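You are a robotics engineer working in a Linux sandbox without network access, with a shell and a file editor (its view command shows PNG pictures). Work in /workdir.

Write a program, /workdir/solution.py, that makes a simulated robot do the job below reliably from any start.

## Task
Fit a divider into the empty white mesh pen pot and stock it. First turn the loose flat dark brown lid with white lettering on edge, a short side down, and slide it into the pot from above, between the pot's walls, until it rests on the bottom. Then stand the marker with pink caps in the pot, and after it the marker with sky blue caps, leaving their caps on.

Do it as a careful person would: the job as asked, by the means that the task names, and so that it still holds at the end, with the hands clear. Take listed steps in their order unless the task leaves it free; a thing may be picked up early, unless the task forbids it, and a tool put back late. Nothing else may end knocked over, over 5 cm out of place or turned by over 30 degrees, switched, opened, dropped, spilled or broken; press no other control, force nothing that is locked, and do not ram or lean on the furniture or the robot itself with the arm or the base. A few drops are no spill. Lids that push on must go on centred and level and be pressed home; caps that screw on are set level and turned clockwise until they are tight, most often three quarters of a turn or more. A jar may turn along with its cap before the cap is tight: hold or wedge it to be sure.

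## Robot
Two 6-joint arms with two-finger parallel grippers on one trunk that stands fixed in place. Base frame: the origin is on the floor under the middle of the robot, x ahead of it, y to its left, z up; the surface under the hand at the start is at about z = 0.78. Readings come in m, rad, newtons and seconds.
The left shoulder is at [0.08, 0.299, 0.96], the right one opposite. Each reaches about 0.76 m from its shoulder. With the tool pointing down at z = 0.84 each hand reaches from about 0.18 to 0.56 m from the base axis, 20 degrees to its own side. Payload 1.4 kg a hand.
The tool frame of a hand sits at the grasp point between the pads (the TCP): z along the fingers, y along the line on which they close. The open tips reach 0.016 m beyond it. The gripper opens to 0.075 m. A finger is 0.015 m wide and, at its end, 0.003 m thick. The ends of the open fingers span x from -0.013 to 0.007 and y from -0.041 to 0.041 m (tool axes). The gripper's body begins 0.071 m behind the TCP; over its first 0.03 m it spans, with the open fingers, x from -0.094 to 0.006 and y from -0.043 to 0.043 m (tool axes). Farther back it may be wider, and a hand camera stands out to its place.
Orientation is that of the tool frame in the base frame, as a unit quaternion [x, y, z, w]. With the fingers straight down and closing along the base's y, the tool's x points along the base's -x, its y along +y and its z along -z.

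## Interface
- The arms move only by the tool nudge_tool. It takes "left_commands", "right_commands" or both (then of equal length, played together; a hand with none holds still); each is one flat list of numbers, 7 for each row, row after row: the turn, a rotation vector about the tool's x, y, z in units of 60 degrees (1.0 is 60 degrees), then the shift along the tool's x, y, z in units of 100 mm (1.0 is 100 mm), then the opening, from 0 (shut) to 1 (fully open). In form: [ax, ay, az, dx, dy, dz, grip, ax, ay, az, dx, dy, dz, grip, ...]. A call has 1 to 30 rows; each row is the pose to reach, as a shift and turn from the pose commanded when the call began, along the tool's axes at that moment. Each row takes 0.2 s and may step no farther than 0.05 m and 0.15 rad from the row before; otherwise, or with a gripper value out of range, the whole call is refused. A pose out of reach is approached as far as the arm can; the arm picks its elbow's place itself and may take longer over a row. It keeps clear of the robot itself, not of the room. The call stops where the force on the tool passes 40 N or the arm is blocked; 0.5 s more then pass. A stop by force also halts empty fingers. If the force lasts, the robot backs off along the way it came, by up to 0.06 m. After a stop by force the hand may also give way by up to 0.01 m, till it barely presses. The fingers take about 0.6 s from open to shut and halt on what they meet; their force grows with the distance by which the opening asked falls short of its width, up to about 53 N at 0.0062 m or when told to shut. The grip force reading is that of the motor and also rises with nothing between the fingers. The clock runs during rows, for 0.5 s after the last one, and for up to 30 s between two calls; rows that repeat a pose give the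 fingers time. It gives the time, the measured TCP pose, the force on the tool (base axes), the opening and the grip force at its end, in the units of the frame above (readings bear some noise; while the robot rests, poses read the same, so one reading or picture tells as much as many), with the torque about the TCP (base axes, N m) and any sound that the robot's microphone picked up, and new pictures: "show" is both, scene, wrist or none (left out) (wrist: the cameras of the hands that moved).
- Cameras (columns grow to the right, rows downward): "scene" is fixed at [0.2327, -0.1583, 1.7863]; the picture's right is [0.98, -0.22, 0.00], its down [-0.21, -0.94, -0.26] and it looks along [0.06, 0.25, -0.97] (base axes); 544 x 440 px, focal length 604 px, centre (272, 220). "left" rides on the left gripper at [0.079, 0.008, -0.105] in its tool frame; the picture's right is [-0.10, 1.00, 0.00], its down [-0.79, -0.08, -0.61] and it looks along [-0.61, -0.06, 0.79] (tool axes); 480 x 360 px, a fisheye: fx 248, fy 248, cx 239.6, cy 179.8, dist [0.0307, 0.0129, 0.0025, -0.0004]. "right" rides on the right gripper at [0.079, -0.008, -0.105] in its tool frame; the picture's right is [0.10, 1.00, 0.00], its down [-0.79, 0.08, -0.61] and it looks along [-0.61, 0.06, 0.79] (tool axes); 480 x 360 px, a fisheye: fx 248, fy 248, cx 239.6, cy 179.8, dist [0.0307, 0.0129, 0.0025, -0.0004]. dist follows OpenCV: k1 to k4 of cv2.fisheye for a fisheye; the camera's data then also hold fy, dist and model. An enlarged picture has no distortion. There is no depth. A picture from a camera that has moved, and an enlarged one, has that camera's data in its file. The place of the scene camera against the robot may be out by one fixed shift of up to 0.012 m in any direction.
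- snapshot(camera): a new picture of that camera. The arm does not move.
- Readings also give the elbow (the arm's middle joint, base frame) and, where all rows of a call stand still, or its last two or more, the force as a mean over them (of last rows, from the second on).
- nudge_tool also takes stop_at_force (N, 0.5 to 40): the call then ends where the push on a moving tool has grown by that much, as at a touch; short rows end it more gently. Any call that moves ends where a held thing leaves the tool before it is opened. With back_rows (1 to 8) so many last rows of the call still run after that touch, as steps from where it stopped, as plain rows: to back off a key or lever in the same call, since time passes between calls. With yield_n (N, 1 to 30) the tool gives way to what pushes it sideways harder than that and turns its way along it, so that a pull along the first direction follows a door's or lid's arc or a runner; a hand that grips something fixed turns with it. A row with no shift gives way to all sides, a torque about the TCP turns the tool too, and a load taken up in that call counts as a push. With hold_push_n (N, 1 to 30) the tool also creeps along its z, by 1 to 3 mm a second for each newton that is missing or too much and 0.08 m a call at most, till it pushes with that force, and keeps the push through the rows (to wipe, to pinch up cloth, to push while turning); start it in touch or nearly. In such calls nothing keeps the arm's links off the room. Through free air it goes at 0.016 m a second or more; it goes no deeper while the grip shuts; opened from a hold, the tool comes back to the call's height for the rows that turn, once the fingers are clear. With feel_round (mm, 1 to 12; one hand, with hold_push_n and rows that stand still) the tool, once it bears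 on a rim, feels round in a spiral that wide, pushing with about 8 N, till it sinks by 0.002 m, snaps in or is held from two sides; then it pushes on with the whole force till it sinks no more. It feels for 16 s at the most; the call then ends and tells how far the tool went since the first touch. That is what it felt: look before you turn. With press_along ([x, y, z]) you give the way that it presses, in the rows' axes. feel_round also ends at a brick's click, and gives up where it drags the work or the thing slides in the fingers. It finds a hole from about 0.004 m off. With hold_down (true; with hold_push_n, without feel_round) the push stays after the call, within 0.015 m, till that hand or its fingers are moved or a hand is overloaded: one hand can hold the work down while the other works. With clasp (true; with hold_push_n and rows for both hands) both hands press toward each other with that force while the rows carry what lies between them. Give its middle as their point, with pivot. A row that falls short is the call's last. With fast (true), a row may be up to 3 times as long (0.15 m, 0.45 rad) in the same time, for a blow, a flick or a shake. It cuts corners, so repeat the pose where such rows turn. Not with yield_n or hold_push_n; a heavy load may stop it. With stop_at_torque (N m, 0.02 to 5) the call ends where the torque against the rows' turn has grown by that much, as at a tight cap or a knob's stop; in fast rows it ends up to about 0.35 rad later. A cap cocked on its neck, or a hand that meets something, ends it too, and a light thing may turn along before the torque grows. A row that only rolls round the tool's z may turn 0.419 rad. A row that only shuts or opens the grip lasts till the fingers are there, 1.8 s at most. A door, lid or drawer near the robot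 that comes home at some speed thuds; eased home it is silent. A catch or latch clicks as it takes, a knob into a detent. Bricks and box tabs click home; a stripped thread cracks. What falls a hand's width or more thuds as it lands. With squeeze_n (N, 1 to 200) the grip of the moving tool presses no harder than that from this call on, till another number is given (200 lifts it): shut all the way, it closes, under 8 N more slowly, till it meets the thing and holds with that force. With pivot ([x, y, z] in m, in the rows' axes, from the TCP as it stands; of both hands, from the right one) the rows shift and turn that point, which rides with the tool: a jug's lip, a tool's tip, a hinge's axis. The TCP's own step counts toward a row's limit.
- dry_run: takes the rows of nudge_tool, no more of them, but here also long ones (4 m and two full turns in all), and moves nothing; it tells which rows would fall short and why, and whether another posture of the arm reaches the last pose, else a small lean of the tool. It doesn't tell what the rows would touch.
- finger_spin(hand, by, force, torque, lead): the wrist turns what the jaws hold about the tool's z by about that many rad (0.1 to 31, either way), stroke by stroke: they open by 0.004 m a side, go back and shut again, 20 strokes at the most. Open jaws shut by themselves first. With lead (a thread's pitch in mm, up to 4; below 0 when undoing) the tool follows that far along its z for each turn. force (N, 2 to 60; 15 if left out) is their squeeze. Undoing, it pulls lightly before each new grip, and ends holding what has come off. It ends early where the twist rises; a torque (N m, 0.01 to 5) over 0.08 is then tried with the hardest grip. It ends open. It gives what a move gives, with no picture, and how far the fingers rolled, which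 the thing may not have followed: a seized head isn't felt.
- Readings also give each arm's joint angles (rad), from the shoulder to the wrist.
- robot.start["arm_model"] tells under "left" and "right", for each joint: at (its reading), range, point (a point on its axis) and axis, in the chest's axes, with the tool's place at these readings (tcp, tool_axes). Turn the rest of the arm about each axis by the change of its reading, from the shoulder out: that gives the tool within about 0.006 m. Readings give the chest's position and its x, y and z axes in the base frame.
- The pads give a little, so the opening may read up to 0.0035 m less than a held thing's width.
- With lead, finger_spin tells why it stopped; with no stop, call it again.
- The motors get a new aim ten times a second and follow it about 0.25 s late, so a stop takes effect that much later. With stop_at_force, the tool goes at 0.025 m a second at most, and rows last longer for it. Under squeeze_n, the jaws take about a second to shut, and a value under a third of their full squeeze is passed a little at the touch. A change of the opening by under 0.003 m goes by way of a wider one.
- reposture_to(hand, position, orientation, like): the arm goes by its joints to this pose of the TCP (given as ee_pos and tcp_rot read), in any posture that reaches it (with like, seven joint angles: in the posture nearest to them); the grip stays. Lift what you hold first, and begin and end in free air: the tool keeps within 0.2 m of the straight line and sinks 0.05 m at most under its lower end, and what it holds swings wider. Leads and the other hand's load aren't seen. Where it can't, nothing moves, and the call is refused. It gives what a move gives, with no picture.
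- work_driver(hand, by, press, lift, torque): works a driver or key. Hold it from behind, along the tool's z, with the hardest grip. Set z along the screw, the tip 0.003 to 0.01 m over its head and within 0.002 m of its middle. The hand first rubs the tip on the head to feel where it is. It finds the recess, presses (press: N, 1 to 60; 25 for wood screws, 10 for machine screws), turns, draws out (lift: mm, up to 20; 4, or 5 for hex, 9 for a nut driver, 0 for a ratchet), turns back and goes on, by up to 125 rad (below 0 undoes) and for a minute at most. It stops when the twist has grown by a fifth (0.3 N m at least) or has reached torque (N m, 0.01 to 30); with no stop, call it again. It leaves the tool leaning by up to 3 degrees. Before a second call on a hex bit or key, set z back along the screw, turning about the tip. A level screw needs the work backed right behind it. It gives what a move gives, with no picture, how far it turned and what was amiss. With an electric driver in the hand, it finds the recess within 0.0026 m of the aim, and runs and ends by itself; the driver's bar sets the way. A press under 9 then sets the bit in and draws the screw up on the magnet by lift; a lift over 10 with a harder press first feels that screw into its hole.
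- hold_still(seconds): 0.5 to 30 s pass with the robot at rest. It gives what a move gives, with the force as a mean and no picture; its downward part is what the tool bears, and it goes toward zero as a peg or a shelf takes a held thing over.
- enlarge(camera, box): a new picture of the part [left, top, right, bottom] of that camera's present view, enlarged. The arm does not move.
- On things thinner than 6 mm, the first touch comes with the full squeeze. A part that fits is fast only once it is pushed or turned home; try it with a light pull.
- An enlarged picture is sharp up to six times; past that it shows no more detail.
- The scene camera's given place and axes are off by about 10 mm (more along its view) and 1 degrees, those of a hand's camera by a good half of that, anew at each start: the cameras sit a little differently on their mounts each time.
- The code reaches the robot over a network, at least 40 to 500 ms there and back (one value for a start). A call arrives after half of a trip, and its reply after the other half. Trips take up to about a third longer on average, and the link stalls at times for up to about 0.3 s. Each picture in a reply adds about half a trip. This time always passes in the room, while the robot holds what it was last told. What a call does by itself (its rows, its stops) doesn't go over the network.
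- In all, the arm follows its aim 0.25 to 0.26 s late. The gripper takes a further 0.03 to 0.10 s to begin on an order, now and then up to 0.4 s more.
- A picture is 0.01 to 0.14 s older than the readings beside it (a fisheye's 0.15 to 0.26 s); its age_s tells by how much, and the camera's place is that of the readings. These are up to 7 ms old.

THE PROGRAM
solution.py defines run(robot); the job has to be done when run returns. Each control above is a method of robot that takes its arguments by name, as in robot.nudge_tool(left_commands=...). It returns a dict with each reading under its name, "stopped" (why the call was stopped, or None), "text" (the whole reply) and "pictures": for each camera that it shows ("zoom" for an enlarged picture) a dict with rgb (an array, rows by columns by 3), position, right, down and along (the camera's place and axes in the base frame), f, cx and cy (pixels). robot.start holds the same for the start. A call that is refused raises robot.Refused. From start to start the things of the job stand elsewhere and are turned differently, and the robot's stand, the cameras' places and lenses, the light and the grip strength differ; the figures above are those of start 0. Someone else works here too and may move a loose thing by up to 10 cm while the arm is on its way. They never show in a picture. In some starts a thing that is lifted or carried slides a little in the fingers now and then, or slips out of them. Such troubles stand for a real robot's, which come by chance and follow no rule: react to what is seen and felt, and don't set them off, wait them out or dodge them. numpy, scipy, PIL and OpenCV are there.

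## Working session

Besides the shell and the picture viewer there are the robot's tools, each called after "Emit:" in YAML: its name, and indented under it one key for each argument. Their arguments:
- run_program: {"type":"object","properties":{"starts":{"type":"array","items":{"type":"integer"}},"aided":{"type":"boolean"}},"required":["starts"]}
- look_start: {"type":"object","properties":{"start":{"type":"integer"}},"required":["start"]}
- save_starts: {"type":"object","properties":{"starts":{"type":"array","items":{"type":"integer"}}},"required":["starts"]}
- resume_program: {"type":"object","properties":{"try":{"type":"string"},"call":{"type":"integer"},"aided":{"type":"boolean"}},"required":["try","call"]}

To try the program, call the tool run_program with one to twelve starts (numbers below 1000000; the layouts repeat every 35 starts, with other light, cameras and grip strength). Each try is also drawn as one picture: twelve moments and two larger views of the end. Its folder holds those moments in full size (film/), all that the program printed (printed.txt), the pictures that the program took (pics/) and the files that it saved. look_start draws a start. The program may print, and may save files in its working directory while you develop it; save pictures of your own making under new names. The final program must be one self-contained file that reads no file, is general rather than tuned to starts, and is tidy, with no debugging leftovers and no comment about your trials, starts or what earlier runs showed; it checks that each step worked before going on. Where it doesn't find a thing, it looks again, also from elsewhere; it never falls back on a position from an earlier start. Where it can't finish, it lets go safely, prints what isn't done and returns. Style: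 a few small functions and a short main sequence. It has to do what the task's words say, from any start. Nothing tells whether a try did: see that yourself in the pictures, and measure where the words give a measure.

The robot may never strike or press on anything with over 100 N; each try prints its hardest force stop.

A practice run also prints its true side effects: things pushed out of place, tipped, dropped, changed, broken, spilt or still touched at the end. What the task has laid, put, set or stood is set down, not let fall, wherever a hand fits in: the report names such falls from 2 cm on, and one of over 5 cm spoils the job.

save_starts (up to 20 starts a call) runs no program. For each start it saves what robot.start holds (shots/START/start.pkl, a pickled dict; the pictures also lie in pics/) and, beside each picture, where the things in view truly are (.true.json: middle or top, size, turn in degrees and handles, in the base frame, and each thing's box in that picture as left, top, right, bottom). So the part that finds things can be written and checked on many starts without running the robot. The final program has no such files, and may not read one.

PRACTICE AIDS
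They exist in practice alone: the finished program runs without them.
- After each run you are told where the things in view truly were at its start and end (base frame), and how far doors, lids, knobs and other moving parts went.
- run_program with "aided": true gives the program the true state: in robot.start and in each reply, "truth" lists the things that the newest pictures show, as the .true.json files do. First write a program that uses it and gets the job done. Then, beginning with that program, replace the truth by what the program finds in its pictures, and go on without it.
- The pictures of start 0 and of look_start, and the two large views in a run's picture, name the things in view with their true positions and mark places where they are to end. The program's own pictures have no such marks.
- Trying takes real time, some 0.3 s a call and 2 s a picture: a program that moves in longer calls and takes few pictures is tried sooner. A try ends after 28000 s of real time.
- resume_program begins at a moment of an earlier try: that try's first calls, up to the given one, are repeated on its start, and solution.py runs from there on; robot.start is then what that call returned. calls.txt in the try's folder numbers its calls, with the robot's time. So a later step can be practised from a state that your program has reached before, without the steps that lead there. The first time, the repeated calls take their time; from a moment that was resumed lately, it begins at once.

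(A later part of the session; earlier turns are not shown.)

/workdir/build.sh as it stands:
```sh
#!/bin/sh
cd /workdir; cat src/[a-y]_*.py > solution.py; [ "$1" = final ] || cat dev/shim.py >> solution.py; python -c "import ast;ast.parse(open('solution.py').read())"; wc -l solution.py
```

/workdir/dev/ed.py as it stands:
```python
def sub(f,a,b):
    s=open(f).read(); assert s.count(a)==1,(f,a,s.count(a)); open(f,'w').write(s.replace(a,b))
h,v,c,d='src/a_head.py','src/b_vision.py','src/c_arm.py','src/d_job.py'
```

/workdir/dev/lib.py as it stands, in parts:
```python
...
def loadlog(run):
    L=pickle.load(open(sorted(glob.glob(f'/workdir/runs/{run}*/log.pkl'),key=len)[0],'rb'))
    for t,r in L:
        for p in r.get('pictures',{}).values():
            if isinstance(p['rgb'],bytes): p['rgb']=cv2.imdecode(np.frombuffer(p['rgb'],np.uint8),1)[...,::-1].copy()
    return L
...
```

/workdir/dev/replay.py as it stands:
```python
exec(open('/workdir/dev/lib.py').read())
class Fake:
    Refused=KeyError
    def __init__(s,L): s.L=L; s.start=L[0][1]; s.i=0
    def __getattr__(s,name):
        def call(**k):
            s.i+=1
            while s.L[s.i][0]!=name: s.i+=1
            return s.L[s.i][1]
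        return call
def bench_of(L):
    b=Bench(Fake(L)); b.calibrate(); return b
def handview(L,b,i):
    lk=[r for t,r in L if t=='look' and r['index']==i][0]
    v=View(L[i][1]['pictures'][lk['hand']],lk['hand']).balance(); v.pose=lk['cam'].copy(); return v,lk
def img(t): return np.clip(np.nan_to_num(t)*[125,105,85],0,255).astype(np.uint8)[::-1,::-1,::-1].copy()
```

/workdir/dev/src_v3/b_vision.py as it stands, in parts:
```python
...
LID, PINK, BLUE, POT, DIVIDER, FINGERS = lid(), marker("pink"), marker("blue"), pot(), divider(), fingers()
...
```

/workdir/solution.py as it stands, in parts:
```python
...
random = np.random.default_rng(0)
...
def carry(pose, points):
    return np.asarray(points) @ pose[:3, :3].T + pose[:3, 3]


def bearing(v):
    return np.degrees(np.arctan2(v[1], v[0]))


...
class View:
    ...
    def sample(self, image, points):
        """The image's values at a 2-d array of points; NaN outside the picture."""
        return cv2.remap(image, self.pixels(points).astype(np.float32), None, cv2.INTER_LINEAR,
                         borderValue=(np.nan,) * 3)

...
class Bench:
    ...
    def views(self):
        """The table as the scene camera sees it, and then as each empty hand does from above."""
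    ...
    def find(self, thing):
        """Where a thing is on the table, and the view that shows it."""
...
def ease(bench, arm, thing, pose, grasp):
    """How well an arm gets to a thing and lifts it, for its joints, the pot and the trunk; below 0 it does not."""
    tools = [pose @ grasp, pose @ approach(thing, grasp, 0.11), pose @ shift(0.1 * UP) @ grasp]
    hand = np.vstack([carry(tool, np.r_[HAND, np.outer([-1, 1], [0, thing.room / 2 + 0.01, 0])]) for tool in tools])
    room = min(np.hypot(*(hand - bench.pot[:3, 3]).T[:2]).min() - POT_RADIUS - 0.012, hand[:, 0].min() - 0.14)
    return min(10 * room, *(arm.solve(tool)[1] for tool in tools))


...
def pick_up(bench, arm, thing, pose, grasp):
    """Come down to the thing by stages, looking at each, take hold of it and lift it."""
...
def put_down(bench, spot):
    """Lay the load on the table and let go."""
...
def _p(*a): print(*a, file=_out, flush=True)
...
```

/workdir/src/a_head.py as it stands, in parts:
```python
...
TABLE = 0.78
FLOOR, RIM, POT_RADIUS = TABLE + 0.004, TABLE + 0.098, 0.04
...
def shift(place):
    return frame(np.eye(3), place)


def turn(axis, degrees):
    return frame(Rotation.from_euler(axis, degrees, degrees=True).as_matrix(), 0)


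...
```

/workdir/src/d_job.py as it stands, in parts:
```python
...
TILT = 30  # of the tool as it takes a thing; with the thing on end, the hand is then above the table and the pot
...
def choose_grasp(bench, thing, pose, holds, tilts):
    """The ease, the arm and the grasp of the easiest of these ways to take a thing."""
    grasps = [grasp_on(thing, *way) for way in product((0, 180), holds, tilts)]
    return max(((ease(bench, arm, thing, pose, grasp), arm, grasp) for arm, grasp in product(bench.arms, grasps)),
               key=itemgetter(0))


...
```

```bash
cd /workdir && cat src/c_arm.py src/d_job.py
```

```text
# ---------------------------------------------------------------- the arms

JOINTS = [0, 1, 3, 4, 5, 6]
SLACK = 0.001 * np.array([3.5, 10, 7, 6, 6, 5])  # friction keeps each joint so far behind its aim
CLEAR = TABLE + 0.2  # above everything on the table


def leaning(place, tilt, side=0):
    """A tool pose that is tilted by so many degrees from upright, with wrist and camera towards the bearing side."""
    return shift(place) @ turn("z", side + 180) @ turn("y", 180 - tilt)


class Arm:
    """One arm. Its poses are true ones: the readings, corrected by what its camera last saw of the table."""

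    def __init__(self, robot, hand):
        self.robot, self.hand, self.side, self.reply = robot, hand, 1 if hand == "left" else -1, robot.start
        model, chest = robot.start["arm_model"][hand], np.array(robot.start["chest position"])
        self.rest, self.range = np.array(model["at"])[JOINTS], np.array(model["range"])[JOINTS] + [0.03, -0.03]
        self.range[2, 0] = 0.65  # with a straighter elbow the arm is too clumsy
        self.points, self.axes = np.array(model["point"])[JOINTS] + chest, unit(np.array(model["axis"])[JOINTS])
        self.tool = frame(Rotation.from_matrix(np.transpose(model["tool_axes"])).as_matrix(), model["tcp"] + chest)
        self.offset, self.twist = np.zeros(3), np.eye(4)
        self.aim, self.grip = self.angles, 1.0
        self.load = self.held = self.source = None  # what it holds, that thing's pose in the tool, and where it lay
        view = View(robot.start["pictures"][hand], hand).balance()
        self.camera = inv(fit(view, FINGERS, self.pose, (6, 4, 7, 0.5, 0.5, 0.5))[0]) @ view.pose

    @property
    def reading(self):
        return frame(Rotation.from_quat(self.reply[f"{self.hand}_tcp_rot"]).as_matrix(),
                     self.reply[f"{self.hand}_ee_pos"])

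    @property
    def pose(self):
        return shift(self.offset) @ self.reading @ self.twist

    @property
    def angles(self):
        return self.solve(self.pose, np.array(self.reply[f"{self.hand}_joint angles"])[JOINTS])[0]

    @property
    def gap(self):
        return self.reply[f"{self.hand}_finger_gap"]

    def forward(self, angles):
        """The tool's reading at these joint angles, and how the joints move it."""
        pose, points, axes = np.eye(4), [], []
        for rotation, point, axis in zip(Rotation.from_rotvec(self.axes * (angles - self.rest)[:, None]).as_matrix(),
                                         self.points, self.axes):
            points.append(carry(pose, point))
            axes.append(pose[:3, :3] @ axis)
            pose = pose @ frame(rotation, point - rotation @ point)
        pose = pose @ self.tool
        return pose, np.c_[np.cross(axes, pose[:3, 3] - points) @ pose[:3, :3], 0.2 * (axes @ pose[:3, :3])].T

    def solve(self, target, angles=None):
        """Joint angles for a pose, and how far they keep from the joints' stops (below 0: out of reach)."""
        target = shift(-self.offset) @ target @ inv(self.twist)
        if angles is None:
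            angles = np.array([-np.radians(bearing(target[:3, 3] - self.points[0])), 0.4, 1.8, 0.8, 1.57, 0])
        for _ in range(30):
            pose, effect = self.forward(angles)
            miss = step_between(pose, target) * [1, 1, 1, 0.2, 0.2, 0.2]
            if np.linalg.norm(miss) < 2e-5:
                return angles, np.min((angles[:, None] - self.range) * [1, -1])
            change = effect.T @ np.linalg.solve(effect @ effect.T + 1e-5 * np.eye(6), miss)
            angles = (angles + change * min(1, 0.3 / np.abs(change).max()) + np.pi) % (2 * np.pi) - np.pi
        return angles, -9

    def facing(self, pose):
        """A level frame at this pose's place, with its x towards the shoulder."""
        return shift(pose[:3, 3]) @ turn("z", bearing(self.points[0] - pose[:3, 3]))

    def lowest(self, pose):
        """The height of the fingertips, or of the load's lower end, at a pose."""
        ends = carry(self.held, np.outer([-0.5, 0.5], [self.load.length, 0, 0])) if self.load else [TIP * UP]
        return carry(pose, ends)[:, 2].min()

    def raised(self, angles):
        """These angles with the shoulder lifted until the hand and its load are clear of everything."""
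        while self.lowest(self.forward(angles)[0]) < CLEAR:
            angles = angles - [0, 0.02, 0, 0, 0, 0]
        return angles

    def play(self, aims, **options):
        """Send joint angles as rows, and keep track of the aim that the motors were last given."""
        steps = [step_between(self.forward(self.aim)[0], self.forward(aim)[0]) for aim in aims]
        rows = [[*step[3:] / np.radians(60), *step[:3] * 10, self.grip] for step in steps]
        self.reply = self.robot.nudge_tool(**{f"{self.hand}_commands": np.ravel(rows).tolist()}, **options)
        self.aim = self.angles if self.reply["stopped"] else aims[-1]
        if self.load and self.gap < self.load.width - 0.006:
            lost, self.load = self.load, None
            raise Trouble(f"the {lost.name} slipped out of the fingers")
        if self.reply["stopped"]:
            raise Trouble(f"the {self.hand} arm was stopped: {self.reply['stopped']}")

    def follow(self, path):
        """Go through joint angles, from the present ones on, aiming ahead of each joint by its slack."""
        lead, aims = self.aim - path[0], [self.aim]
        for here, there in zip(path, path[1:]):
            way = np.tanh((there - here) / 0.001)
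            lead = way * np.clip(np.sign(way) * lead, 0.8 * SLACK, 1.6 * SLACK)
            count = int(np.abs(there + lead - aims[-1]) @ [1.3, 1.3, 1, 1, 1, 1] / 0.085) + 1
            aims += list(np.linspace(aims[-1], there + lead, count + 1)[1:])
        aims.append(aims[-1])
        for k in range(1, len(aims), 30):
            self.play(aims[k:k + 30])
        self.aim = np.clip(self.aim, self.angles - 2.2 * SLACK, self.angles + 2.2 * SLACK)  # rows may fall short

    def line(self, target):
        """Joint angles along the straight way to a pose, as far as the arm gets near it."""
        step, path = step_between(self.pose, target), [self.angles]
        for part in np.linspace(0, 1, int(np.linalg.norm(step[:3]) / 0.008) + 2)[1:]:
            angles, margin = self.solve(self.pose @ motion(part * step), path[-1])
            if margin < -0.2:
                break
            path.append(np.clip(angles, *self.range.T))
        return path

    def move(self, target, within=None):
        """Go straight to the target; if `within` is given, again while the readings are more than that off."""
        for _ in range(3):
            self.follow(self.line(target))
            miss = np.linalg.norm(step_between(self.pose, target) * [1, 1, 1, 0.07, 0.07, 0.07])
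            if within is None or miss < within:
                break
        if miss > 0.011:
            raise Trouble(f"the {self.hand} hand was held up on its way")

    def rise(self):
        """Go straight up until the hand and its load are as high as the pot's rim."""
        if self.lowest(self.pose) < RIM - 0.01:
            self.follow(self.line(shift((RIM - self.lowest(self.pose)) * UP) @ self.pose))

    def travel(self, target):
        """Rise, swing over to the target high above the table, and come down to it."""
        self.rise()
        last, margin = self.solve(target)
        if margin < -0.2:
            raise Trouble(f"the {self.hand} arm does not reach that far")
        first, last = self.angles, np.clip(last, *self.range.T)
        self.follow([first, *map(self.raised, np.linspace(first, last, 6)), last])

    def set_grip(self, gap, **options):
        self.grip = gap / OPEN
        self.play([self.aim] * 3, **options)

    def let_go(self):
        self.load = None
        self.set_grip(min(self.gap + ROOM, OPEN))

    def look(self, table):
        """A picture from the hand's camera, by which the arm also learns where it truly is."""
        view = View(self.robot.snapshot(camera=self.hand)["pictures"][self.hand], self.hand)
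        view.pose = self.pose @ self.camera
        register(view.balance(), table)
        true = view.pose @ inv(self.camera)
        self.offset, self.twist = true[:3, 3] - self.reading[:3, 3], frame(self.reading[:3, :3].T @ true[:3, :3], 0)
        return view

    def park(self):
        """Lift the hand and take it aside, out of the scene camera's way."""
        aside = leaning([0.27, 0.45 * self.side, CLEAR + 0.07], 10, 180 + 20 * self.side)
        if np.linalg.norm((self.pose - aside)[:3, 3]) > 0.04:
            self.travel(aside)
        if self.grip < 1 and not self.load:
            self.set_grip(OPEN)


# ---------------------------------------------------------------- the workplace

class Bench:
    """The arms, the scene camera, the pot, and a map of the table in whose frame everything is measured."""

    def __init__(self, robot):
        self.robot, self.arms = robot, [Arm(robot, "right"), Arm(robot, "left")]
        self.scene_error, self.pot = np.eye(4), None
        self.park()
        scene = self.scene()
        tiles = [self.zoom(scene, [x, y, TABLE], 0.16) for x in (0.66, 0.38) for y in (-0.3, 0.3, 0)]
        self.tiles = [scene] + [tile for tile in tiles if tile]
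        self.draw_map()

    def draw_map(self, *views):
        """Make the map from the scene camera's pictures and, where they end, from these views."""
        self.table = top_view([*views, *self.tiles], lambda view: view.rgb)

    def calibrate(self):
        """Put the map to scale: the size of the lid's lettering tells how far away the scene camera is."""
        pose, view = self.find(LID)
        if view.camera == "scene":
            size = np.linalg.norm(fit(view, LID, pose, (1, 1, 0, 0, 0, 0.5, 2.5))[0][:3, 0])
            self.scene_error = shift((view.pose - pose)[:3, 3] * (1 / size - 1))
            for tile in self.tiles:
                tile.pose = self.scene_error @ tile.given
            self.draw_map()

    @property
    def holder(self):
        return next((arm for arm in self.arms if arm.load), None)

    def park(self):
        for arm in self.arms:
            arm.park()

    def scene(self):
        view = View(self.robot.snapshot(camera="scene")["pictures"]["scene"], "scene")
        view.pose = self.scene_error @ view.given
        return view.balance()

    def zoom(self, wide, place, reach):
        """An enlarged view of a place in a wide view; None if it lies outside."""
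        points = place + reach * unit(random.normal(size=(1, 2000, 3))) * [1, 1, 0.5]
        pixels = wide.pixels(points[0])
        box = np.clip([pixels.min(0), pixels.max(0)], 0, wide.rgb.shape[1::-1]).astype(int)
        if np.min(box[1] - box[0]) < 30:
            return None
        view = View(self.robot.enlarge(camera=wide.camera, box=box.ravel().tolist())["pictures"]["zoom"], wide.camera)
        view.pose = wide.pose @ inv(wide.given) @ view.given
        ratios = (view.sample(view.rgb, points) + 1) / (wide.sample(wide.rgb, points) + 0.01)
        return view.balance(np.nanmedian(ratios[0], axis=0))

    def views(self):
        """The table as the scene camera sees it, and then as each empty hand does from above."""
        self.park()
        yield self.scene()
        for arm, y in zip(self.arms, (-0.15, 0.15)):
            if not arm.load:
                self.park()
                arm.travel(leaning([0.32, y, CLEAR + 0.07], 10, 180))
                yield arm.look(self.table)

    def find(self, thing):
        """Where a thing is on the table, and the view that shows it."""
        for wide in self.views():
            for pose in search([wide], thing):
                view = self.zoom(wide, pose[:3, 3], max(thing.length / 2 + 0.025, 0.85 * thing.height)) or wide
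                pose, scores = fit(view, thing, pose, (3, 3, 0, 0, 0, 3 * (thing is not POT)))
                if min(scores) > thing.sure:
                    self.park()
                    return pose, view
        raise Trouble(f"the {thing.name} was not found")

    def post(self, arm):
        """Take a hand to where its camera sees the pot: past its own load, or well away from the other hand's."""
        spot, back = arm.facing(self.pot), max(0.125, np.linalg.norm(arm.points[0] - self.pot[:3, 3]) - 0.45)
        if self.holder not in (arm, None):
            spot, back = spot @ turn("z", -22 * arm.side), 0.19
        arm.travel(spot @ leaning([back, 0.125 * bool(arm.load), 0.135], 32))

    def watch(self, arm):
        """The pot's exact pose as that hand sees it, and a wide and a close view."""
        wide = arm.look(self.table)
        close = self.zoom(wide, self.pot[:3, 3], 0.06) or wide
        pot = sight(close, POT, self.pot, (3, 3, 0, 0, 0, 0))
        if np.linalg.norm(pot - self.pot) > 0.009:
            raise Trouble("the pot has moved")
        return pot, wide, close


def sight(view, thing, pose, spread):
    """The exact pose of a thing that should be near the given one, though parts of it may be in shadow."""
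    pose, scores = fit(view, thing, pose, spread)
    if max(scores) < thing.sure:
        raise Trouble(f"the {thing.name} is not where it was")
    return pose


# ---------------------------------------------------------------- picking up and putting down

TILT = 30  # of the tool as it takes a thing; with the thing on end, the hand is then above the table and the pot
HAND = 0.001 * np.array([[x, y, z] for x, z in ((0, -70), (-50, -70), (-94, -70), (-94, -130), (90, -105))
                         for y in (-48, 0, 48)])


def grasp_on(thing, end, hold, tilt):
    """The tool in the thing's axes: the tips on the table, `hold` from the middle, the wrist leaning outwards."""
    tips = [hold, 0, 0.009 * abs(np.sin(np.radians(tilt))) - thing.height]
    return turn("z", end) @ shift(tips) @ turn("y", 180 + tilt) @ shift(-TIP * UP)


def approach(thing, grasp, height):
    """The tool on its way down to a grasp, with the thing in view; behind the lid, which barely fits in the gap."""
    end = np.sign(grasp[0, 3])
    return shift([end * (0.026 * (thing in LIDS) - 1.5 * height * max(end * grasp[0, 2], 0)), 0, height]) @ grasp


def ease(bench, arm, thing, pose, grasp):
    """How well an arm gets to a thing and lifts it, for its joints, the pot and the trunk; below 0 it does not."""
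    tools = [pose @ grasp, pose @ approach(thing, grasp, 0.11), pose @ shift(0.1 * UP) @ grasp]
    hand = np.vstack([carry(tool, np.r_[HAND, np.outer([-1, 1], [0, thing.room / 2 + 0.01, 0])]) for tool in tools])
    room = min(np.hypot(*(hand - bench.pot[:3, 3]).T[:2]).min() - POT_RADIUS - 0.012, hand[:, 0].min() - 0.14)
    return min(10 * room, *(arm.solve(tool)[1] for tool in tools))


def choose_grasp(bench, thing, pose, holds, tilts):
    """The ease, the arm and the grasp of the easiest of these ways to take a thing."""
    grasps = [grasp_on(thing, *way) for way in product((0, 180), holds, tilts)]
    return max(((ease(bench, arm, thing, pose, grasp), arm, grasp) for arm, grasp in product(bench.arms, grasps)),
               key=itemgetter(0))


def check_load(bench):
    """See that the load still sits in the fingers as it did, and note how far it has slid."""
    arm = bench.holder
    view, spread = arm.look(bench.table), (5, 1.5, 4, 1.5, 4, 1.5) if arm.load in LIDS else (0, 2, 0, 0, 0, 1.5)
    arm.held = inv(arm.pose) @ sight(view, arm.load, arm.pose @ arm.held, spread)
    return True


def pick_up(bench, arm, thing, pose, grasp):
    """Come down to the thing by stages, looking at each, take hold of it and lift it."""
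    arm.set_grip(thing.room)
    arm.travel(pose @ approach(thing, grasp, 0.1))
    pose = sight(arm.look(bench.table), thing, pose, (4, 4, 0, 0, 0, 3))
    for height, within in ((0.045, 0.004), (0.008, 0.0015)):
        for _ in range(4):
            arm.move(pose @ approach(thing, grasp, height), within)
            pose = sight(arm.look(bench.table), thing, pose, (3, 3, 0, 0, 0, 2))
            if abs(step_between(pose @ approach(thing, grasp, height), arm.pose)[1]) < within:
                break
    for height in (0.004, -0.0025):
        arm.move(pose @ shift(height * UP) @ grasp)
    pose = sight(arm.look(bench.table), thing, pose, (3, 3, 0, 0, 0, 2))
    if np.linalg.norm((arm.pose - pose @ grasp)[:3, 3]) > 0.007:
        raise Trouble(f"the fingers did not get down round the {thing.name}")
    arm.set_grip(0, squeeze_n=30)
    arm.load, arm.held, arm.source = thing, inv(arm.pose) @ pose, pose
    if abs(arm.gap - thing.width) > 0.004:
        arm.let_go()
        raise Trouble(f"the fingers did not close on the {thing.name}")
    arm.rise()
    check_load(bench)


def free_spot(bench):
    """A pose on a bare part of the table at which the load can be laid down and is then easy to take."""
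    arm, thing, view = bench.holder, bench.holder.load, next(bench.views())
    patch = np.mgrid[-1:1:30j, -1:1:15j, :1].T[0] * [thing.length / 2 + 0.02, thing.width / 2 + 0.03, 0]

    def merit(pose):
        bare = np.mean(np.abs(np.log(view.sample(view.rgb, carry(pose, patch)) + 0.03)).max(-1) < 0.7)
        return min(10 * (bare - 0.96), ease(bench, arm, thing, pose, inv(arm.held)),
                   choose_grasp(bench, thing, pose, [thing.hold], [TILT])[0])

    spots = product((0.37, 0.42, 0.47), np.arange(-0.28, 0.3, 0.07), (90, 270))
    return max((shift([x, y, TABLE + thing.height]) @ turn("z", yaw) for x, y, yaw in spots), key=merit)


def put_down(bench, spot):
    """Lay the load on the table and let go."""
    arm = bench.holder
    tool = spot @ inv(arm.held)
    if np.linalg.norm((arm.pose - tool)[:2, 3]) > 0.03:
        arm.travel(shift(0.1 * UP) @ tool)
        arm.look(bench.table)
    arm.move(shift(0.04 * UP) @ tool, 0.004)
    arm.look(bench.table)
    try:
        arm.move(tool, 0.004)
    finally:
        arm.let_go()


def fetch(bench, thing):
    """Get the thing into a hand by one end; if it lies awkwardly for that, first lay it somewhere better."""
    for _ in range(2):
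        pose, _ = bench.find(thing)
        merit, arm, grasp = choose_grasp(bench, thing, pose, [thing.hold], [TILT])
        if merit > 0:
            return pick_up(bench, arm, thing, pose, grasp)
        merit, arm, grasp = choose_grasp(bench, thing, pose, [thing.hold, thing.length / 2 - 0.013], [-25, 0, 15, 35])
        if merit < 0:
            break
        pick_up(bench, arm, thing, pose, grasp)
        put_down(bench, free_spot(bench))
    raise Trouble(f"the {thing.name} lies out of reach")


# ---------------------------------------------------------------- putting in

# The load's lower end, stage by stage: depth under the rim, shift to the side, roll. The lid goes in corner first.
DEEP = [(depth, 0, 0) for depth in np.linspace(0.022, RIM - FLOOR + 0.002, 6)]
LID_STAGES = [(-0.05, 0, 0), (-0.018, -0.004, -12), (-0.003, -0.004, -12), (0.001, 0.002, -12), (0.012, 0, -12), *DEEP]
MARKER_STAGES = [(-0.075, 0, 0), (-0.018, 0, 0), (0.006, 0, 0), *DEEP]


def upright(arm, foot):
    """The tool pose that stands the load along the z of the frame foot, the wrist towards its x, the tips clear."""
    flip = turn("z", 0 if inv(arm.held)[0, 3] > 0 else 180)
    pose = foot @ turn("z", 180) @ turn("y", -90) @ shift([arm.load.length / 2, 0, 0]) @ flip @ inv(arm.held)
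    return shift(max(RIM + 0.002 - carry(pose, [0.004, 0, TIP])[2], 0) * UP) @ pose


def check_hold(bench, arm, watcher):
    """See that the pot is still there, and how the load now sits; a marker's slant only shows from the side."""
    check_load(bench)
    _, side, _ = bench.watch(watcher)
    if arm.load not in LIDS:
        arm.held = inv(arm.pose) @ fit(side, arm.load, arm.pose @ arm.held, (6, 0, 6, 0, 4, 0))[0]


def find_divider(view, pot):
    """The pose of the lid's upper edge as measured from the pot's mouth, its y pointing ahead."""
    rough = [fit(view, DIVIDER, pot @ turn("z", yaw), (0, 6, 0, 0, 0, 6))[0] for yaw in range(-165, 0, 15)]
    edge, (score,) = max((fit(view, DIVIDER, edge, (1, 1, 0, 0, 0, 2)) for edge in rough), key=itemgetter(1))
    if score < DIVIDER.sure:
        raise Trouble("the lid is not to be seen in the pot")
    return inv(pot) @ edge @ turn("z", 180 * (edge[0, 1] < 0))


def compartment(edge, facing, way):
    """The way into the pot's far (1) or near (-1) half: leaning along the divider, away from the hand."""
    middle = edge[:3, 1] * (edge[:3, 3] @ edge[:3, 1] + way * (POT_RADIUS + 0.004)) / 2
    askew = edge[:3, :3].T @ facing[:3, :3]
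    return frame(edge[:3, :3], facing[:3, 3] + middle) @ turn("y", -6 * np.sign(askew[0, 0])) @ frame(askew, 0)


def line_up(bench, arm, watcher, foot):
    """Bring the load's lower end to a place above the pot, correcting by what both hands see."""
    for _ in range(4):
        arm.move(upright(arm, foot), 0.0025)
        check_hold(bench, arm, watcher)
        if np.linalg.norm((arm.pose @ inv(upright(arm, foot)) @ foot - foot)[:3, 3] * [1, 1, 0.6]) < 0.0028:
            break


def plan_entry(bench, arm):
    """Look at the pot from the hand with the load; the poses of the load's lower end on its way in."""
    bench.post(arm)
    pot, wide, close = bench.watch(arm)
    bench.draw_map(wide)  # over the pot, the hand only sees the far part of the table
    way_in, stages = arm.facing(bench.pot), LID_STAGES
    if arm.load not in LIDS:
        way_in = compartment(find_divider(close, pot), way_in, 1 if arm.load is PINK else -1)
        stages = MARKER_STAGES
    return [way_in @ shift([0, aside, -depth]) @ turn("x", roll) for depth, aside, roll in stages]


def put_in(bench):
    """Turn the load on end, lower it into the pot while the other hand watches, and let go at the bottom."""
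    arm, watcher = sorted(bench.arms, key=lambda arm: not arm.load)
    high, low, *inside = plan_entry(bench, arm)
    watcher.offset = arm.offset
    arm.travel(upright(arm, high))
    bench.post(watcher)
    check_hold(bench, arm, watcher)
    line_up(bench, arm, watcher, low)
    for foot in inside:
        arm.move(upright(arm, foot))
        if FLOOR + 0.02 < foot[2, 3] < RIM - 0.02:
            arm.look(bench.table)
    arm.let_go()
    arm.move(shift(0.012 * UP) @ arm.pose)  # off the rim first, or the fingertips take the pot along
    arm.move(arm.pose @ shift(-0.07 * UP))


def stands_in_pot(bench, thing):
    """Whether two cameras agree that the lid's edge is level with the rim, or that a marker's cap is above it."""
    bench.pot, far = bench.find(POT)
    bench.post(bench.arms[0])
    pot, wide, close = bench.watch(bench.arms[0])
    if thing is LID:
        apart = step_between(find_divider(far, bench.pot), find_divider(close, pot))
        return abs(apart[1]) < 0.012 and abs(np.sin(apart[5])) < 0.25
    above = pot[:3, 3] + np.mgrid[-0.08:0.08:0.003, -0.08:0.08:0.003, 0.02:0.07:0.003].reshape(3, 54, -1).T
    caps = [view.sample(view.tints[thing.parts[-1][0]], above) > 0.3 for view in (far, wide)]
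    return np.sum(np.all(caps, axis=0)) > 40


# ---------------------------------------------------------------- the job

def attempt(step, bench, *arguments):
    """What a step returns; None if it does not work."""
    try:
        return step(bench, *arguments)
    except (Trouble, bench.robot.Refused) as trouble:
        print(trouble)


def bring_in(bench, thing):
    bench.pot, _ = bench.find(POT)
    if not bench.holder:
        fetch(bench, UPTURNED if thing is LID and not attempt(Bench.find, bench, LID) else thing)
    put_in(bench)


def recover(bench, afresh):
    """Put a load that sits badly straight back; lay any other down only if a fresh grip is wanted."""
    if not attempt(check_load, bench):
        put_down(bench, bench.holder.source)
    elif afresh:
        put_down(bench, free_spot(bench))


def stock(bench, thing):
    """Try until the thing is seen standing in the pot; every other try begins with a fresh grip."""
    for count in range(8):
        attempt(bring_in, bench, thing)
        if bench.holder:
            attempt(recover, bench, count % 2)
        elif attempt(stands_in_pot, bench, thing):
            return True
    return False


def run(robot):
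    bench, to_do = Bench(robot), [LID, PINK, BLUE]
    attempt(Bench.calibrate, bench)
    while to_do and stock(bench, to_do[0]):
        to_do.pop(0)
    if bench.holder:
        attempt(put_down, bench, bench.holder.source)
    attempt(Bench.park, bench)
    print("not in the pot: " + ", ".join(thing.name for thing in to_do) if to_do else "done")
```

```bash
cd /workdir && cat dev/cover.py; echo ------; cat dev/hook_awkward.py; echo ------; cat dev/shim.py; echo -----; cat dev/ends.py; ls runs | tail -12
```

```text
exec(open('/workdir/dev/replay.py').read())
L=loadlog('031_start1050'); b=bench_of(L); b.pot=shift([0.42,0.0,RIM]); th=LID
print('rows x, columns y -0.36..-0.08; per cell yaw 0,30..150: D direct, t turn round, . none')
for x in np.arange(0.27,0.6,0.05):
    row=''
    for y in np.arange(-0.36,-0.07,0.07):
        for yaw in range(0,180,30):
            pose=shift([x,y,TABLE+th.height])@turn('z',yaw)
            m=choose_grasp(b,th,pose,[th.hold],[TILT])[0]
            row+='D' if m>0 else 't' if choose_grasp(b,th,pose,[th.hold],[-25,0,15,35])[0]>0 else '.'
        row+=' '
    print(round(x,2),row,flush=True)
------

# ---- practice only: put each thing into an awkward pose after it is first taken
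_done = set(); _pi = put_in; _fs = free_spot
_rng = np.random.default_rng()
def put_in(bench):
    global free_spot
    arm = bench.holder; thing = arm.load
    if thing.name in _done: return _pi(bench)
    _done.add(thing.name)
    if thing is LID:
        spot = arm.facing(shift([bench.pot[0, 3] + 0.04, bench.pot[1, 3] - 0.14, TABLE + 0.02])) @ turn('z', _rng.uniform(-10, 25)) @ turn('y', 11)
        flip = turn("z", 0 if inv(arm.held)[0, 3] > 0 else 180)
        tool = spot @ turn("z", 180) @ turn("y", -90) @ shift([arm.load.length / 2, 0, 0]) @ flip @ inv(arm.held)
        arm.travel(shift(0.06 * UP) @ tool); arm.look(bench.table); arm.move(shift(0.004 * UP) @ tool, 0.003); arm.let_go()
        arm.move(shift(0.05 * UP) @ arm.pose)
    else:
        view = next(bench.views())
        patch = np.mgrid[-1:1:30j, -1:1:15j, :1].T[0] * [thing.length / 2 + 0.01, thing.width / 2 + 0.02, 0]
        for k in range(400):
            pose = shift([_rng.uniform(0.36, 0.54), _rng.uniform(-0.15, 0.3), TABLE + thing.height]) @ turn('z', _rng.uniform(0, 360))
            bare = np.mean(np.abs(np.log(view.sample(view.rgb, carry(pose, patch)) + 0.03)).max(-1) < 0.7)
            if bare > 0.98 and ease(bench, arm, thing, pose, inv(arm.held)) > 0 and (k > 300 or choose_grasp(bench, thing, pose, [thing.hold], [TILT])[0] < 0.0 + k * 0.001): break
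        _p('HOOK lays at', k, pose[:3, 3], bearing(pose[:3, 0]))
        free_spot = lambda *a: pose
        try: put_down(bench, pose)
        finally: free_spot = _fs
    raise Trouble('hook')
------


# ---- practice logging (not part of the final program)
import pickle, traceback
np.set_printoptions(precision=1, suppress=True, linewidth=200)
_LOG, _T = [], {'t': 0, 'truth': []}
_out = open('dbg.txt', 'w')
def _p(*a): print(*a, file=_out, flush=True)
def _md(s): return np.r_[s[:3] * 1000, np.degrees(s[3:])]
class _Robot:
    def __init__(s, r): s._r = r; s.start = r.start; s.Refused = r.Refused; s.n = 0; _LOG.append(('start', r.start))
    def __getattr__(s, name):
        def call(**k):
            r = getattr(s._r, name)(**k); s.n += 1; _T['n'] = s.n
            _T['t'] = r.get('time', _T['t'])
            if r.get('pictures'):
                _T['truth'] = r.get('truth', [])
                for c, p in r['pictures'].items(): _T['pic'] = len(_LOG)
            _LOG.append((name, {**r, 'args': k}))
            for l in r.get('text', '').splitlines():
                if l.startswith(('stopped', 'heard')) or 'out of reach' in l: _p('   !!', s.n, l)
            return r
        return call
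_vi = View.__init__
def _vinit(s, picture, camera): _vi(s, picture, camera); s.index = _T.get('pic', 0)
View.__init__ = _vinit
_fit = fit
def fit(view, thing, pose, spread):
    q, scs = _fit(view, thing, pose, spread); sc = min(scs)
    if _T.get('mute') is not None: _T['mute'].append((sc if spread[0] else 0,)); return q, scs
    _LOG.append(('fit', dict(index=view.index, cam=view.pose.copy(), thing=thing.name, prior=pose, pose=q, score=sc)))
    _p(f'    fit {thing.name} #{view.index} {sc:.2f}/{max(scs):.2f} moved', _md(step_between(pose, q)), 'at', q[:3, 3] * 1000, *(['size', round(np.linalg.norm(q[:3, 0]), 4)] if len(spread) > 6 else []))
    return q, scs
_reg, _settle = register, settle
def settle(view, table):
    n = _settle(view, table); view.counts.append(int(n)); return n
def register(view, table):
    view.counts = []; _reg(view, table); view.placed = max(view.counts) > 24
_fd = find_divider
def find_divider(view, pot):
    _T['mute'] = []
    try: e = _fd(view, pot); _p(f'    divider #{view.index} {max(_T["mute"])[0]:.2f}', _md(step_between(np.eye(4), e))); _LOG.append(('fit', dict(index=view.index, cam=view.pose.copy(), thing='divider', prior=pot, pose=pot @ e, score=max(_T['mute'])[0]))); return e
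    except Trouble: _p(f'    divider #{view.index} NONE {max(_T["mute"])[0]:.2f}'); raise
    finally: _T['mute'] = None
_look = Arm.look
def _alook(s, *a, **k):
    before = s.pose; v = _look(s, *a, **k)
    _LOG.append(('look', dict(index=v.index, cam=v.pose.copy(), hand=s.hand, read=s.reading, true=s.pose, placed=v.placed, held=None if s.load is None else s.held.copy(), load=s.load and s.load.name)))
    _p(f'  look #{v.index} call {_T["n"]} {s.hand} {v.placed} {v.counts} corr', (s.pose - before)[:3, 3] * 1000, _md(step_between(before, s.pose))[3:], 'tcp', s.pose[:3, 3] * 1000, 'gap', s.gap)
    for t in _T['truth']:
        if t['name'] in ('brown ink pad lid', 'pink marker', 'sky blue marker', 'pen pot') and 'centre' in t and _T.get(t['name']) != (t['centre'], t['tilt']):
            _T[t['name']] = (t['centre'], t['tilt']); _p('      TRUE', t['name'], t['centre'], 'yaw', t['yaw'], 'tilt', t['tilt'], t['foot_top_z'])
    return v
Arm.look = _alook
_play = Arm.play
def _aplay(s, aims, **k):
    _play(s, aims, **k)
    if len(aims) > 1 and aims[-1] is aims[-2]:
        lag = (s.aim - s.angles) / SLACK; _LOG.append(('lag', dict(lag=lag)))
        if abs(lag).max() > 2.2: _p('  LAG', s.hand, lag)
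Arm.play = _aplay
_move = Arm.move
def _amove(s, target, *a, **k):
    n = _T.get('n', 0)
    try: return _move(s, target, *a, **k)
    finally: _p(f'  move {s.hand} t={_T["t"]} calls {_T.get("n", 0) - n} left', (s.pose - target)[:3, 3] * 1000, _md(step_between(target, s.pose))[3:], 'F', s.reply[s.hand + '_ft_force'])
Arm.move = _amove
def _tag(name):
    f = globals()[name]
    def g(*a, **k):
        _p('==', name, *[x.name for x in a if isinstance(x, Thing)], 'call', _T.get('n'))
        try:
            r = f(*a, **k)
            if name in ('stands_in_pot', 'free_spot'): _p('   ->', r if name[0] == 's' else (r[:3, 3] * 1000, bearing(r[:3, 0])))
            return r
        except Trouble as e: _p('== TROUBLE in', name, e); raise
    globals()[name] = g
for _n in ('pick_up', 'put_in', 'fetch', 'put_down', 'free_spot', 'stands_in_pot', 'recover'):
    if _n in globals(): _tag(_n)
_run = run
def run(robot):
    try: _run(_Robot(robot))
    except Exception: print(traceback.format_exc()[-600:]); _p(traceback.format_exc())
    finally:
        for t, r in _LOG:
            for p in r.get('pictures', {}).values():
                if isinstance(p['rgb'], np.ndarray): p['rgb'] = cv2.imencode('.jpg', p['rgb'][..., ::-1], [cv2.IMWRITE_JPEG_QUALITY, 97, cv2.IMWRITE_JPEG_SAMPLING_FACTOR, cv2.IMWRITE_JPEG_SAMPLING_FACTOR_444])[1].tobytes()
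        pickle.dump(_LOG, open('log.pkl', 'wb'))
-----
# ends.py PREFIX: the last enlarged views of the pot (hand camera) of each try
exec(open('/workdir/dev/lib.py').read())
ims=[];lab=[]
for run in sorted(glob.glob(f'runs/{sys.argv[1]}*_start*')):
    ps=sorted(glob.glob(run+'/pics/*zoom*.png'))
    a=cv2.imread(ps[-1]); ims.append(cv2.resize(a,(280,260),interpolation=cv2.INTER_AREA)); lab.append(run[9:])
mont(ims,6 if len(ims)>10 else 5,'/tmp/m.png',lab)
031_start9
032_start13
033_start1050
034_start1065
035_start1050
035_start1065
035_start1070
035_start13
035_start30
035_start47
035_start6
035_start9
```

```bash
cd /workdir && cp -r src dev/src_v5 && cat > dev/cover2.py <<'E'
exec(open('/workdir/dev/replay.py').read())
L=loadlog('031_start1050'); b=bench_of(L); b.pot=shift([0.42,0.0,RIM]); th=LID
print('per cell yaw 0,30..150: D direct, t turn round, n near end, . none')
for x in (0.27,0.32,0.52,0.57,0.61,0.65):
    row=''
    for y in np.arange(-0.36,-0.07,0.07):
        for yaw in range(0,180,30):
            pose=shift([x,y,TABLE+th.height])@turn('z',yaw)
            m=choose_grasp(b,th,pose,[th.hold],[TILT])[0]
            row+='D' if m>0 else 't' if choose_grasp(b,th,pose,[th.hold],[-25,0,15,35])[0]>0 else 'n' if choose_grasp(b,th,pose,[-th.hold],[-25,0,15,35])[0]>0 else '.'
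        row+=' '
    print(round(x,2),row,flush=True)
E
time python dev/cover2.py
```

```text
per cell yaw 0,30..150: D direct, t turn round, n near end, . none
0.27 tDDDDt ttDDDt ttDDDD tntDDD nntDDD 
0.32 ttDDDt ttDDDt ttDDDt tttDDt ttnDDt 
0.52 ttDDDt ttDtDt ttDDtt tttDn. .ttD.. 
0.57 ttD.Dt ttD.Dt ttD.Dt nnn... .nn... 
0.61 nnt.Dn nnD.Dn nnD..n nn.... .n.... 
0.65 n...D. n.t... n.D... ...... ...... 
real	1m16.229s
user	1m15.355s
sys	0m1.211s
```

```bash
cd /workdir && ls runs | awk -F_ '{print $1}' | uniq -c | tail -14; for r in runs/02[5-9]_* runs/030_*; do n=$(grep -c '== put_down' $r/dbg.txt 2>/dev/null); [ "$n" != 0 ] && echo $r $n; done; cat dev/replay.py; cat dev/mkresume.py
```

```text
      3 021
      3 022
      9 024
      3 025
      1 026
      1 027
      2 028
     12 029
     12 030
      6 031
      1 032
      1 033
      1 034
      8 035
runs/027_start30 1
runs/028_start31 1
runs/028_start34 1
exec(open('/workdir/dev/lib.py').read())
class Fake:
    Refused=KeyError
    def __init__(s,L): s.L=L; s.start=L[0][1]; s.i=0
    def __getattr__(s,name):
        def call(**k):
            s.i+=1
            while s.L[s.i][0]!=name: s.i+=1
            return s.L[s.i][1]
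        return call
def bench_of(L):
    b=Bench(Fake(L)); b.calibrate(); return b
def handview(L,b,i):
    lk=[r for t,r in L if t=='look' and r['index']==i][0]
    v=View(L[i][1]['pictures'][lk['hand']],lk['hand']).balance(); v.pose=lk['cam'].copy(); return v,lk
def img(t): return np.clip(np.nan_to_num(t)*[125,105,85],0,255).astype(np.uint8)[::-1,::-1,::-1].copy()
# mkresume.py RUN: append to solution.py a hook that lets the whole program start from a resumed moment of RUN
exec(open('/workdir/dev/lib.py').read())
import subprocess; subprocess.run('./build.sh',shell=True)
D={}
for run in sys.argv[1:]:
    s=pickle.load(open(f'runs/{run}/log.pkl','rb'))[0][1]; D[tuple(np.round(s['pictures']['scene']['position'],4).tolist())]={k:s[k] for k in ('arm_model','chest position')}
open('solution.py','a').write(f'''
_D={D!r}
_run0=_run
def _run(robot):
    key=tuple(np.round(robot.snapshot(camera='scene')['pictures']['scene']['position'],4).tolist())
    robot.start={{**robot.start,**_D[key],'pictures':{{h:robot.snapshot(camera=h)['pictures'][h] for h in ('left','right')}}}}
    _run0(robot)
_stock = stock
def stock(bench, thing): return thing is LID and _stock(bench, thing)
''')
```

```bash
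cd /workdir && python - <<'E'
exec(open('dev/ed.py').read())
sub(d,'''        merit, arm, grasp = choose_grasp(bench, thing, pose, [thing.hold, thing.length / 2 - 0.013], [-25, 0, 15, 35])
''','''        holds = [thing.hold, thing.length / 2 - 0.013, -thing.hold]
        merit, arm, grasp = choose_grasp(bench, thing, pose, holds, [-25, 0, 15, 35])
''')
E
cat > dev/hook_far.py <<'E'

# ---- practice only: set the lid down far out first, then leave it to the program
_done = set(); _fetch = fetch; _rng = np.random.default_rng()
def fetch(bench, thing):
    if thing.name not in _done:
        _done.add(thing.name)
        pose, _ = bench.find(thing)
        merit, arm, grasp = choose_grasp(bench, thing, pose, [-thing.hold], [-25])
        _p('HOOK near end', merit, arm.hand)
        view = next(bench.views())
        patch = np.mgrid[-1:1:30j, -1:1:15j, :1].T[0] * [thing.length / 2 + 0.01, thing.width / 2 + 0.02, 0]
        for k in range(600):
            spot = shift([_rng.uniform(0.55, 0.62), _rng.uniform(-0.36, -0.08), TABLE + thing.height]) @ turn('z', _rng.uniform(0, 360))
            bare = np.mean(np.abs(np.log(view.sample(view.rgb, carry(spot, patch)) + 0.03)).max(-1) < 0.7)
            if bare > 0.98 and ease(bench, arm, thing, spot, grasp) > 0 and (k > 400 or choose_grasp(bench, thing, spot, [thing.hold], [-25, 0, 15, 35])[0] < 0): break
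        _p('HOOK lays at', k, spot[:3, 3] * 1000, bearing(spot[:3, 0]))
        pick_up(bench, arm, thing, pose, grasp)
        put_down(bench, spot)
    return _fetch(bench, thing)
_stock = stock
def stock(bench, thing): return thing is LID and _stock(bench, thing)
E
./build.sh && cat dev/hook_far.py >> solution.py
```

```text
928 solution.py
```

Emit:
run_program:
  starts: [2,5,11,20]
  aided: true

```text
start 2: the program ran to its end; ended at 305 s after 103 calls; force stops 0; side effects: none; picture: runs/036_start2/film.png
truly, at the start (base frame, m): brown ink pad lid middle [0.4, -0.2, 0.786], turned -90.0 degrees; pen pot top [0.424, -0.038, 0.784], turned 10.0 degrees; pink marker middle [0.37, 0.115, 0.787], turned 0.0 degrees; sky blue marker middle [0.46, 0.135, 0.787], turned 0.0 degrees; pink brush tip cap middle [0.37, 0.162, 0.787], turned 0.0 degrees; pink fine tip cap middle [0.37, 0.038, 0.787], turned 180.0 degrees; sky blue brush tip cap middle [0.46, 0.182, 0.787], turned 0.0 degrees; sky blue fine tip cap middle [0.46, 0.058, 0.787], turned 180.0 degrees; pen pot middle [0.424, -0.038, 0.829], turned 10.0 degrees; dark green fine tip cap middle [0.609, 0.222, 0.787], turned 54.0 degrees; dotted embossing plate middle [0.575, -0.575, 0.783], turned -88.0 degrees; green card strip middle [0.59, -0.41, 0.78]; turtle card strip middle [0.642, 0.025, 0.784]; dark green marker middle [0.672, 0.178, 0.787], turned -126.0 degrees; grid paper pad middle [0.646, -0.008, 0.782], turned -92.0 degrees; white card panel middle [0.598, -0.295, 0.78]
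truly, at the end (base frame, m): brown ink pad lid middle [0.428, -0.037, 0.831], turned -142.0 degrees; pen pot top [0.429, -0.038, 0.784], turned 11.0 degrees; pink marker middle [0.37, 0.115, 0.787], turned 0.0 degrees; sky blue marker middle [0.46, 0.135, 0.787], turned 0.0 degrees; stamp scrubber middle [0.575, 0.44, 0.786], turned -88.0 degrees; green card strip middle [0.59, -0.41, 0.78]; dotted embossing plate middle [0.575, -0.575, 0.783], turned -88.0 degrees; pink brush tip cap middle [0.37, 0.162, 0.787], turned 0.0 degrees; sky blue brush tip cap middle [0.46, 0.182, 0.787], turned 0.0 degrees; white card panel middle [0.598, -0.295, 0.78]
truly, parts that move: spray button slides from 0 (shut) to 6 (open) mm: -0 at the start, -0 to -0 on the way, -0 at the end; square punch ram slides from 0 (shut) to 8 (open) mm: -0 at the start, -0 to -0 on the way, -0 at the end
the lid is not where it was
the lid is not to be seen in the pot
not in the pot: pink marker, blue marker

start 5: the program ran to its end; ended at 281 s after 107 calls; force stops 0; side effects: none; picture: runs/036_start5/film.png
truly, at the start (base frame, m): brown ink pad lid middle [0.4, -0.15, 0.786], turned -90.0 degrees; pen pot top [0.419, -0.007, 0.784], turned 13.0 degrees; pink marker middle [0.37, 0.165, 0.787], turned 0.0 degrees; sky blue marker middle [0.46, 0.185, 0.787], turned 0.0 degrees; pink fine tip cap middle [0.37, 0.088, 0.787], turned 180.0 degrees; pink brush tip cap middle [0.37, 0.212, 0.787], turned 0.0 degrees; pen pot middle [0.419, -0.007, 0.829], turned 13.0 degrees; sky blue fine tip cap middle [0.46, 0.108, 0.787], turned 180.0 degrees; sky blue brush tip cap middle [0.46, 0.232, 0.787], turned 0.0 degrees; dotted embossing plate middle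 [0.575, -0.525, 0.783], turned -88.0 degrees; green card strip middle [0.59, -0.36, 0.78]; white card panel middle [0.598, -0.245, 0.78]
truly, at the end (base frame, m): brown ink pad lid middle [0.421, -0.009, 0.831], turned -146.0 degrees; pen pot top [0.421, -0.01, 0.784], turned 14.0 degrees; pink marker middle [0.37, 0.165, 0.787], turned 0.0 degrees; sky blue marker middle [0.46, 0.185, 0.787], turned 0.0 degrees; pencil middle [0.35, 0.65, 0.784], turned -90.0 degrees; pencil middle [0.4, 0.65, 0.784], turned -90.0 degrees; pink brush tip cap middle [0.37, 0.212, 0.787], turned 0.0 degrees; sky blue brush tip cap middle [0.46, 0.232, 0.787], turned 0.0 degrees; stamp scrubber middle [0.575, 0.49, 0.786], turned -88.0 degrees; dotted embossing plate middle [0.575, -0.525, 0.783], turned -88.0 degrees
truly, parts that move: spray button slides from 0 (shut) to 6 (open) mm: -0 at the start, -0 to -0 on the way, -0 at the end; square punch lever turns from 0 (shut) to 20 (open) degrees: -0 at the start, -0 to -0 on the way, -0 at the end; square punch ram slides from 0 (shut) to 8 (open) mm: -0 at the start, -0 to -0 on the way, -0 at the end
the lid is not where it was
the lid is not to be seen in the pot
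not in the pot: pink marker, blue marker

start 11: the program ran to its end; ended at 314 s after 107 calls; force stops 0; side effects: none; picture: runs/036_start11/film.png
truly, at the start (base frame, m): brown ink pad lid middle [0.35, -0.1, 0.786], turned -90.0 degrees; pen pot top [0.405, 0.037, 0.784], turned 66.0 degrees; pink marker middle [0.32, 0.215, 0.787], turned 0.0 degrees; sky blue marker middle [0.41, 0.235, 0.787], turned 0.0 degrees; pink fine tip cap middle [0.32, 0.138, 0.787], turned 180.0 degrees; pink brush tip cap middle [0.32, 0.262, 0.787], turned 0.0 degrees; sky blue fine tip cap middle [0.41, 0.158, 0.787], turned 180.0 degrees; pen pot middle [0.405, 0.037, 0.829], turned 66.0 degrees; sky blue brush tip cap middle [0.41, 0.282, 0.787], turned 0.0 degrees; dotted embossing plate middle [0.525, -0.475, 0.783], turned -88.0 degrees; green card strip middle [0.54, -0.31, 0.78]; white card panel middle [0.548, -0.195, 0.78]; dark green fine tip cap middle [0.559, 0.322, 0.787], turned 54.0 degrees; turtle card strip middle [0.592, 0.125, 0.784]; grid paper pad middle [0.596, 0.092, 0.782], turned -92.0 degrees; small white card middle [0.66, -0.465, 0.78]
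truly, at the end (base frame, m): brown ink pad lid middle [0.407, 0.032, 0.831], turned -136.0 degrees; pen pot top [0.41, 0.034, 0.784], turned 66.0 degrees; pink marker middle [0.32, 0.215, 0.787], turned 0.0 degrees; sky blue marker middle [0.41, 0.235, 0.787], turned 0.0 degrees; pink brush tip cap middle [0.32, 0.262, 0.787], turned 0.0 degrees; sky blue brush tip cap middle [0.41, 0.282, 0.787], turned 0.0 degrees; dotted embossing plate middle [0.525, -0.475, 0.783], turned -88.0 degrees; pink fine tip cap middle [0.32, 0.138, 0.787], turned 180.0 degrees; stamp scrubber middle [0.525, 0.54, 0.786], turned -88.0 degrees; sky blue fine tip cap middle [0.41, 0.158, 0.787], turned 180.0 degrees; dark green fine tip cap middle [0.559, 0.322, 0.787], turned 54.0 degrees; green card strip middle [0.54, -0.31, 0.78]
truly, parts that move: spray button slides from 0 (shut) to 6 (open) mm: -0 at the start, -0 to -0 on the way, -0 at the end; square punch lever turns from 0 (shut) to 20 (open) degrees: -0 at the start, -0 to -0 on the way, -0 at the end
the lid is not where it was
the lid is not to be seen in the pot
not in the pot: pink marker, blue marker

start 20: the program ran to its end; ended at 354 s after 134 calls; force stops 0; side effects: none; picture: runs/036_start20/film.png
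truly, at the start (base frame, m): brown ink pad lid middle [0.45, -0.2, 0.786], turned -90.0 degrees; pen pot top [0.508, -0.046, 0.784], turned -59.0 degrees; pink marker middle [0.42, 0.115, 0.787], turned 0.0 degrees; sky blue marker middle [0.51, 0.135, 0.787], turned 0.0 degrees; pink brush tip cap middle [0.42, 0.162, 0.787], turned 0.0 degrees; pink fine tip cap middle [0.42, 0.038, 0.787], turned 180.0 degrees; sky blue brush tip cap middle [0.51, 0.182, 0.787], turned 0.0 degrees; sky blue fine tip cap middle [0.51, 0.058, 0.787], turned 180.0 degrees; pen pot middle [0.508, -0.046, 0.829], turned -59.0 degrees; dotted embossing plate middle [0.625, -0.575, 0.783], turned -88.0 degrees; dark green fine tip cap middle [0.659, 0.222, 0.787], turned 54.0 degrees; green card strip middle [0.64, -0.41, 0.78]
truly, at the end (base frame, m): brown ink pad lid middle [0.508, -0.045, 0.831], turned -142.0 degrees; pen pot top [0.509, -0.046, 0.784], turned -59.0 degrees; pink marker middle [0.42, 0.115, 0.787], turned 0.0 degrees; sky blue marker middle [0.51, 0.135, 0.787], turned 0.0 degrees; pink brush tip cap middle [0.42, 0.162, 0.787], turned 0.0 degrees; sky blue brush tip cap middle [0.51, 0.182, 0.787], turned 0.0 degrees; stamp scrubber middle [0.625, 0.44, 0.786], turned -88.0 degrees
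truly, parts that move: spray button slides from 0 (shut) to 6 (open) mm: -0 at the start, -0 to -0 on the way, -0 at the end; square punch ram slides from 0 (shut) to 8 (open) mm: -0 at the start, -0 to -0 on the way, -0 at the end
the lid is not where it was
the lid is not to be seen in the pot
the lid slipped out of the fingers
the lid is not to be seen in the pot
not in the pot: pink marker, blue marker
```

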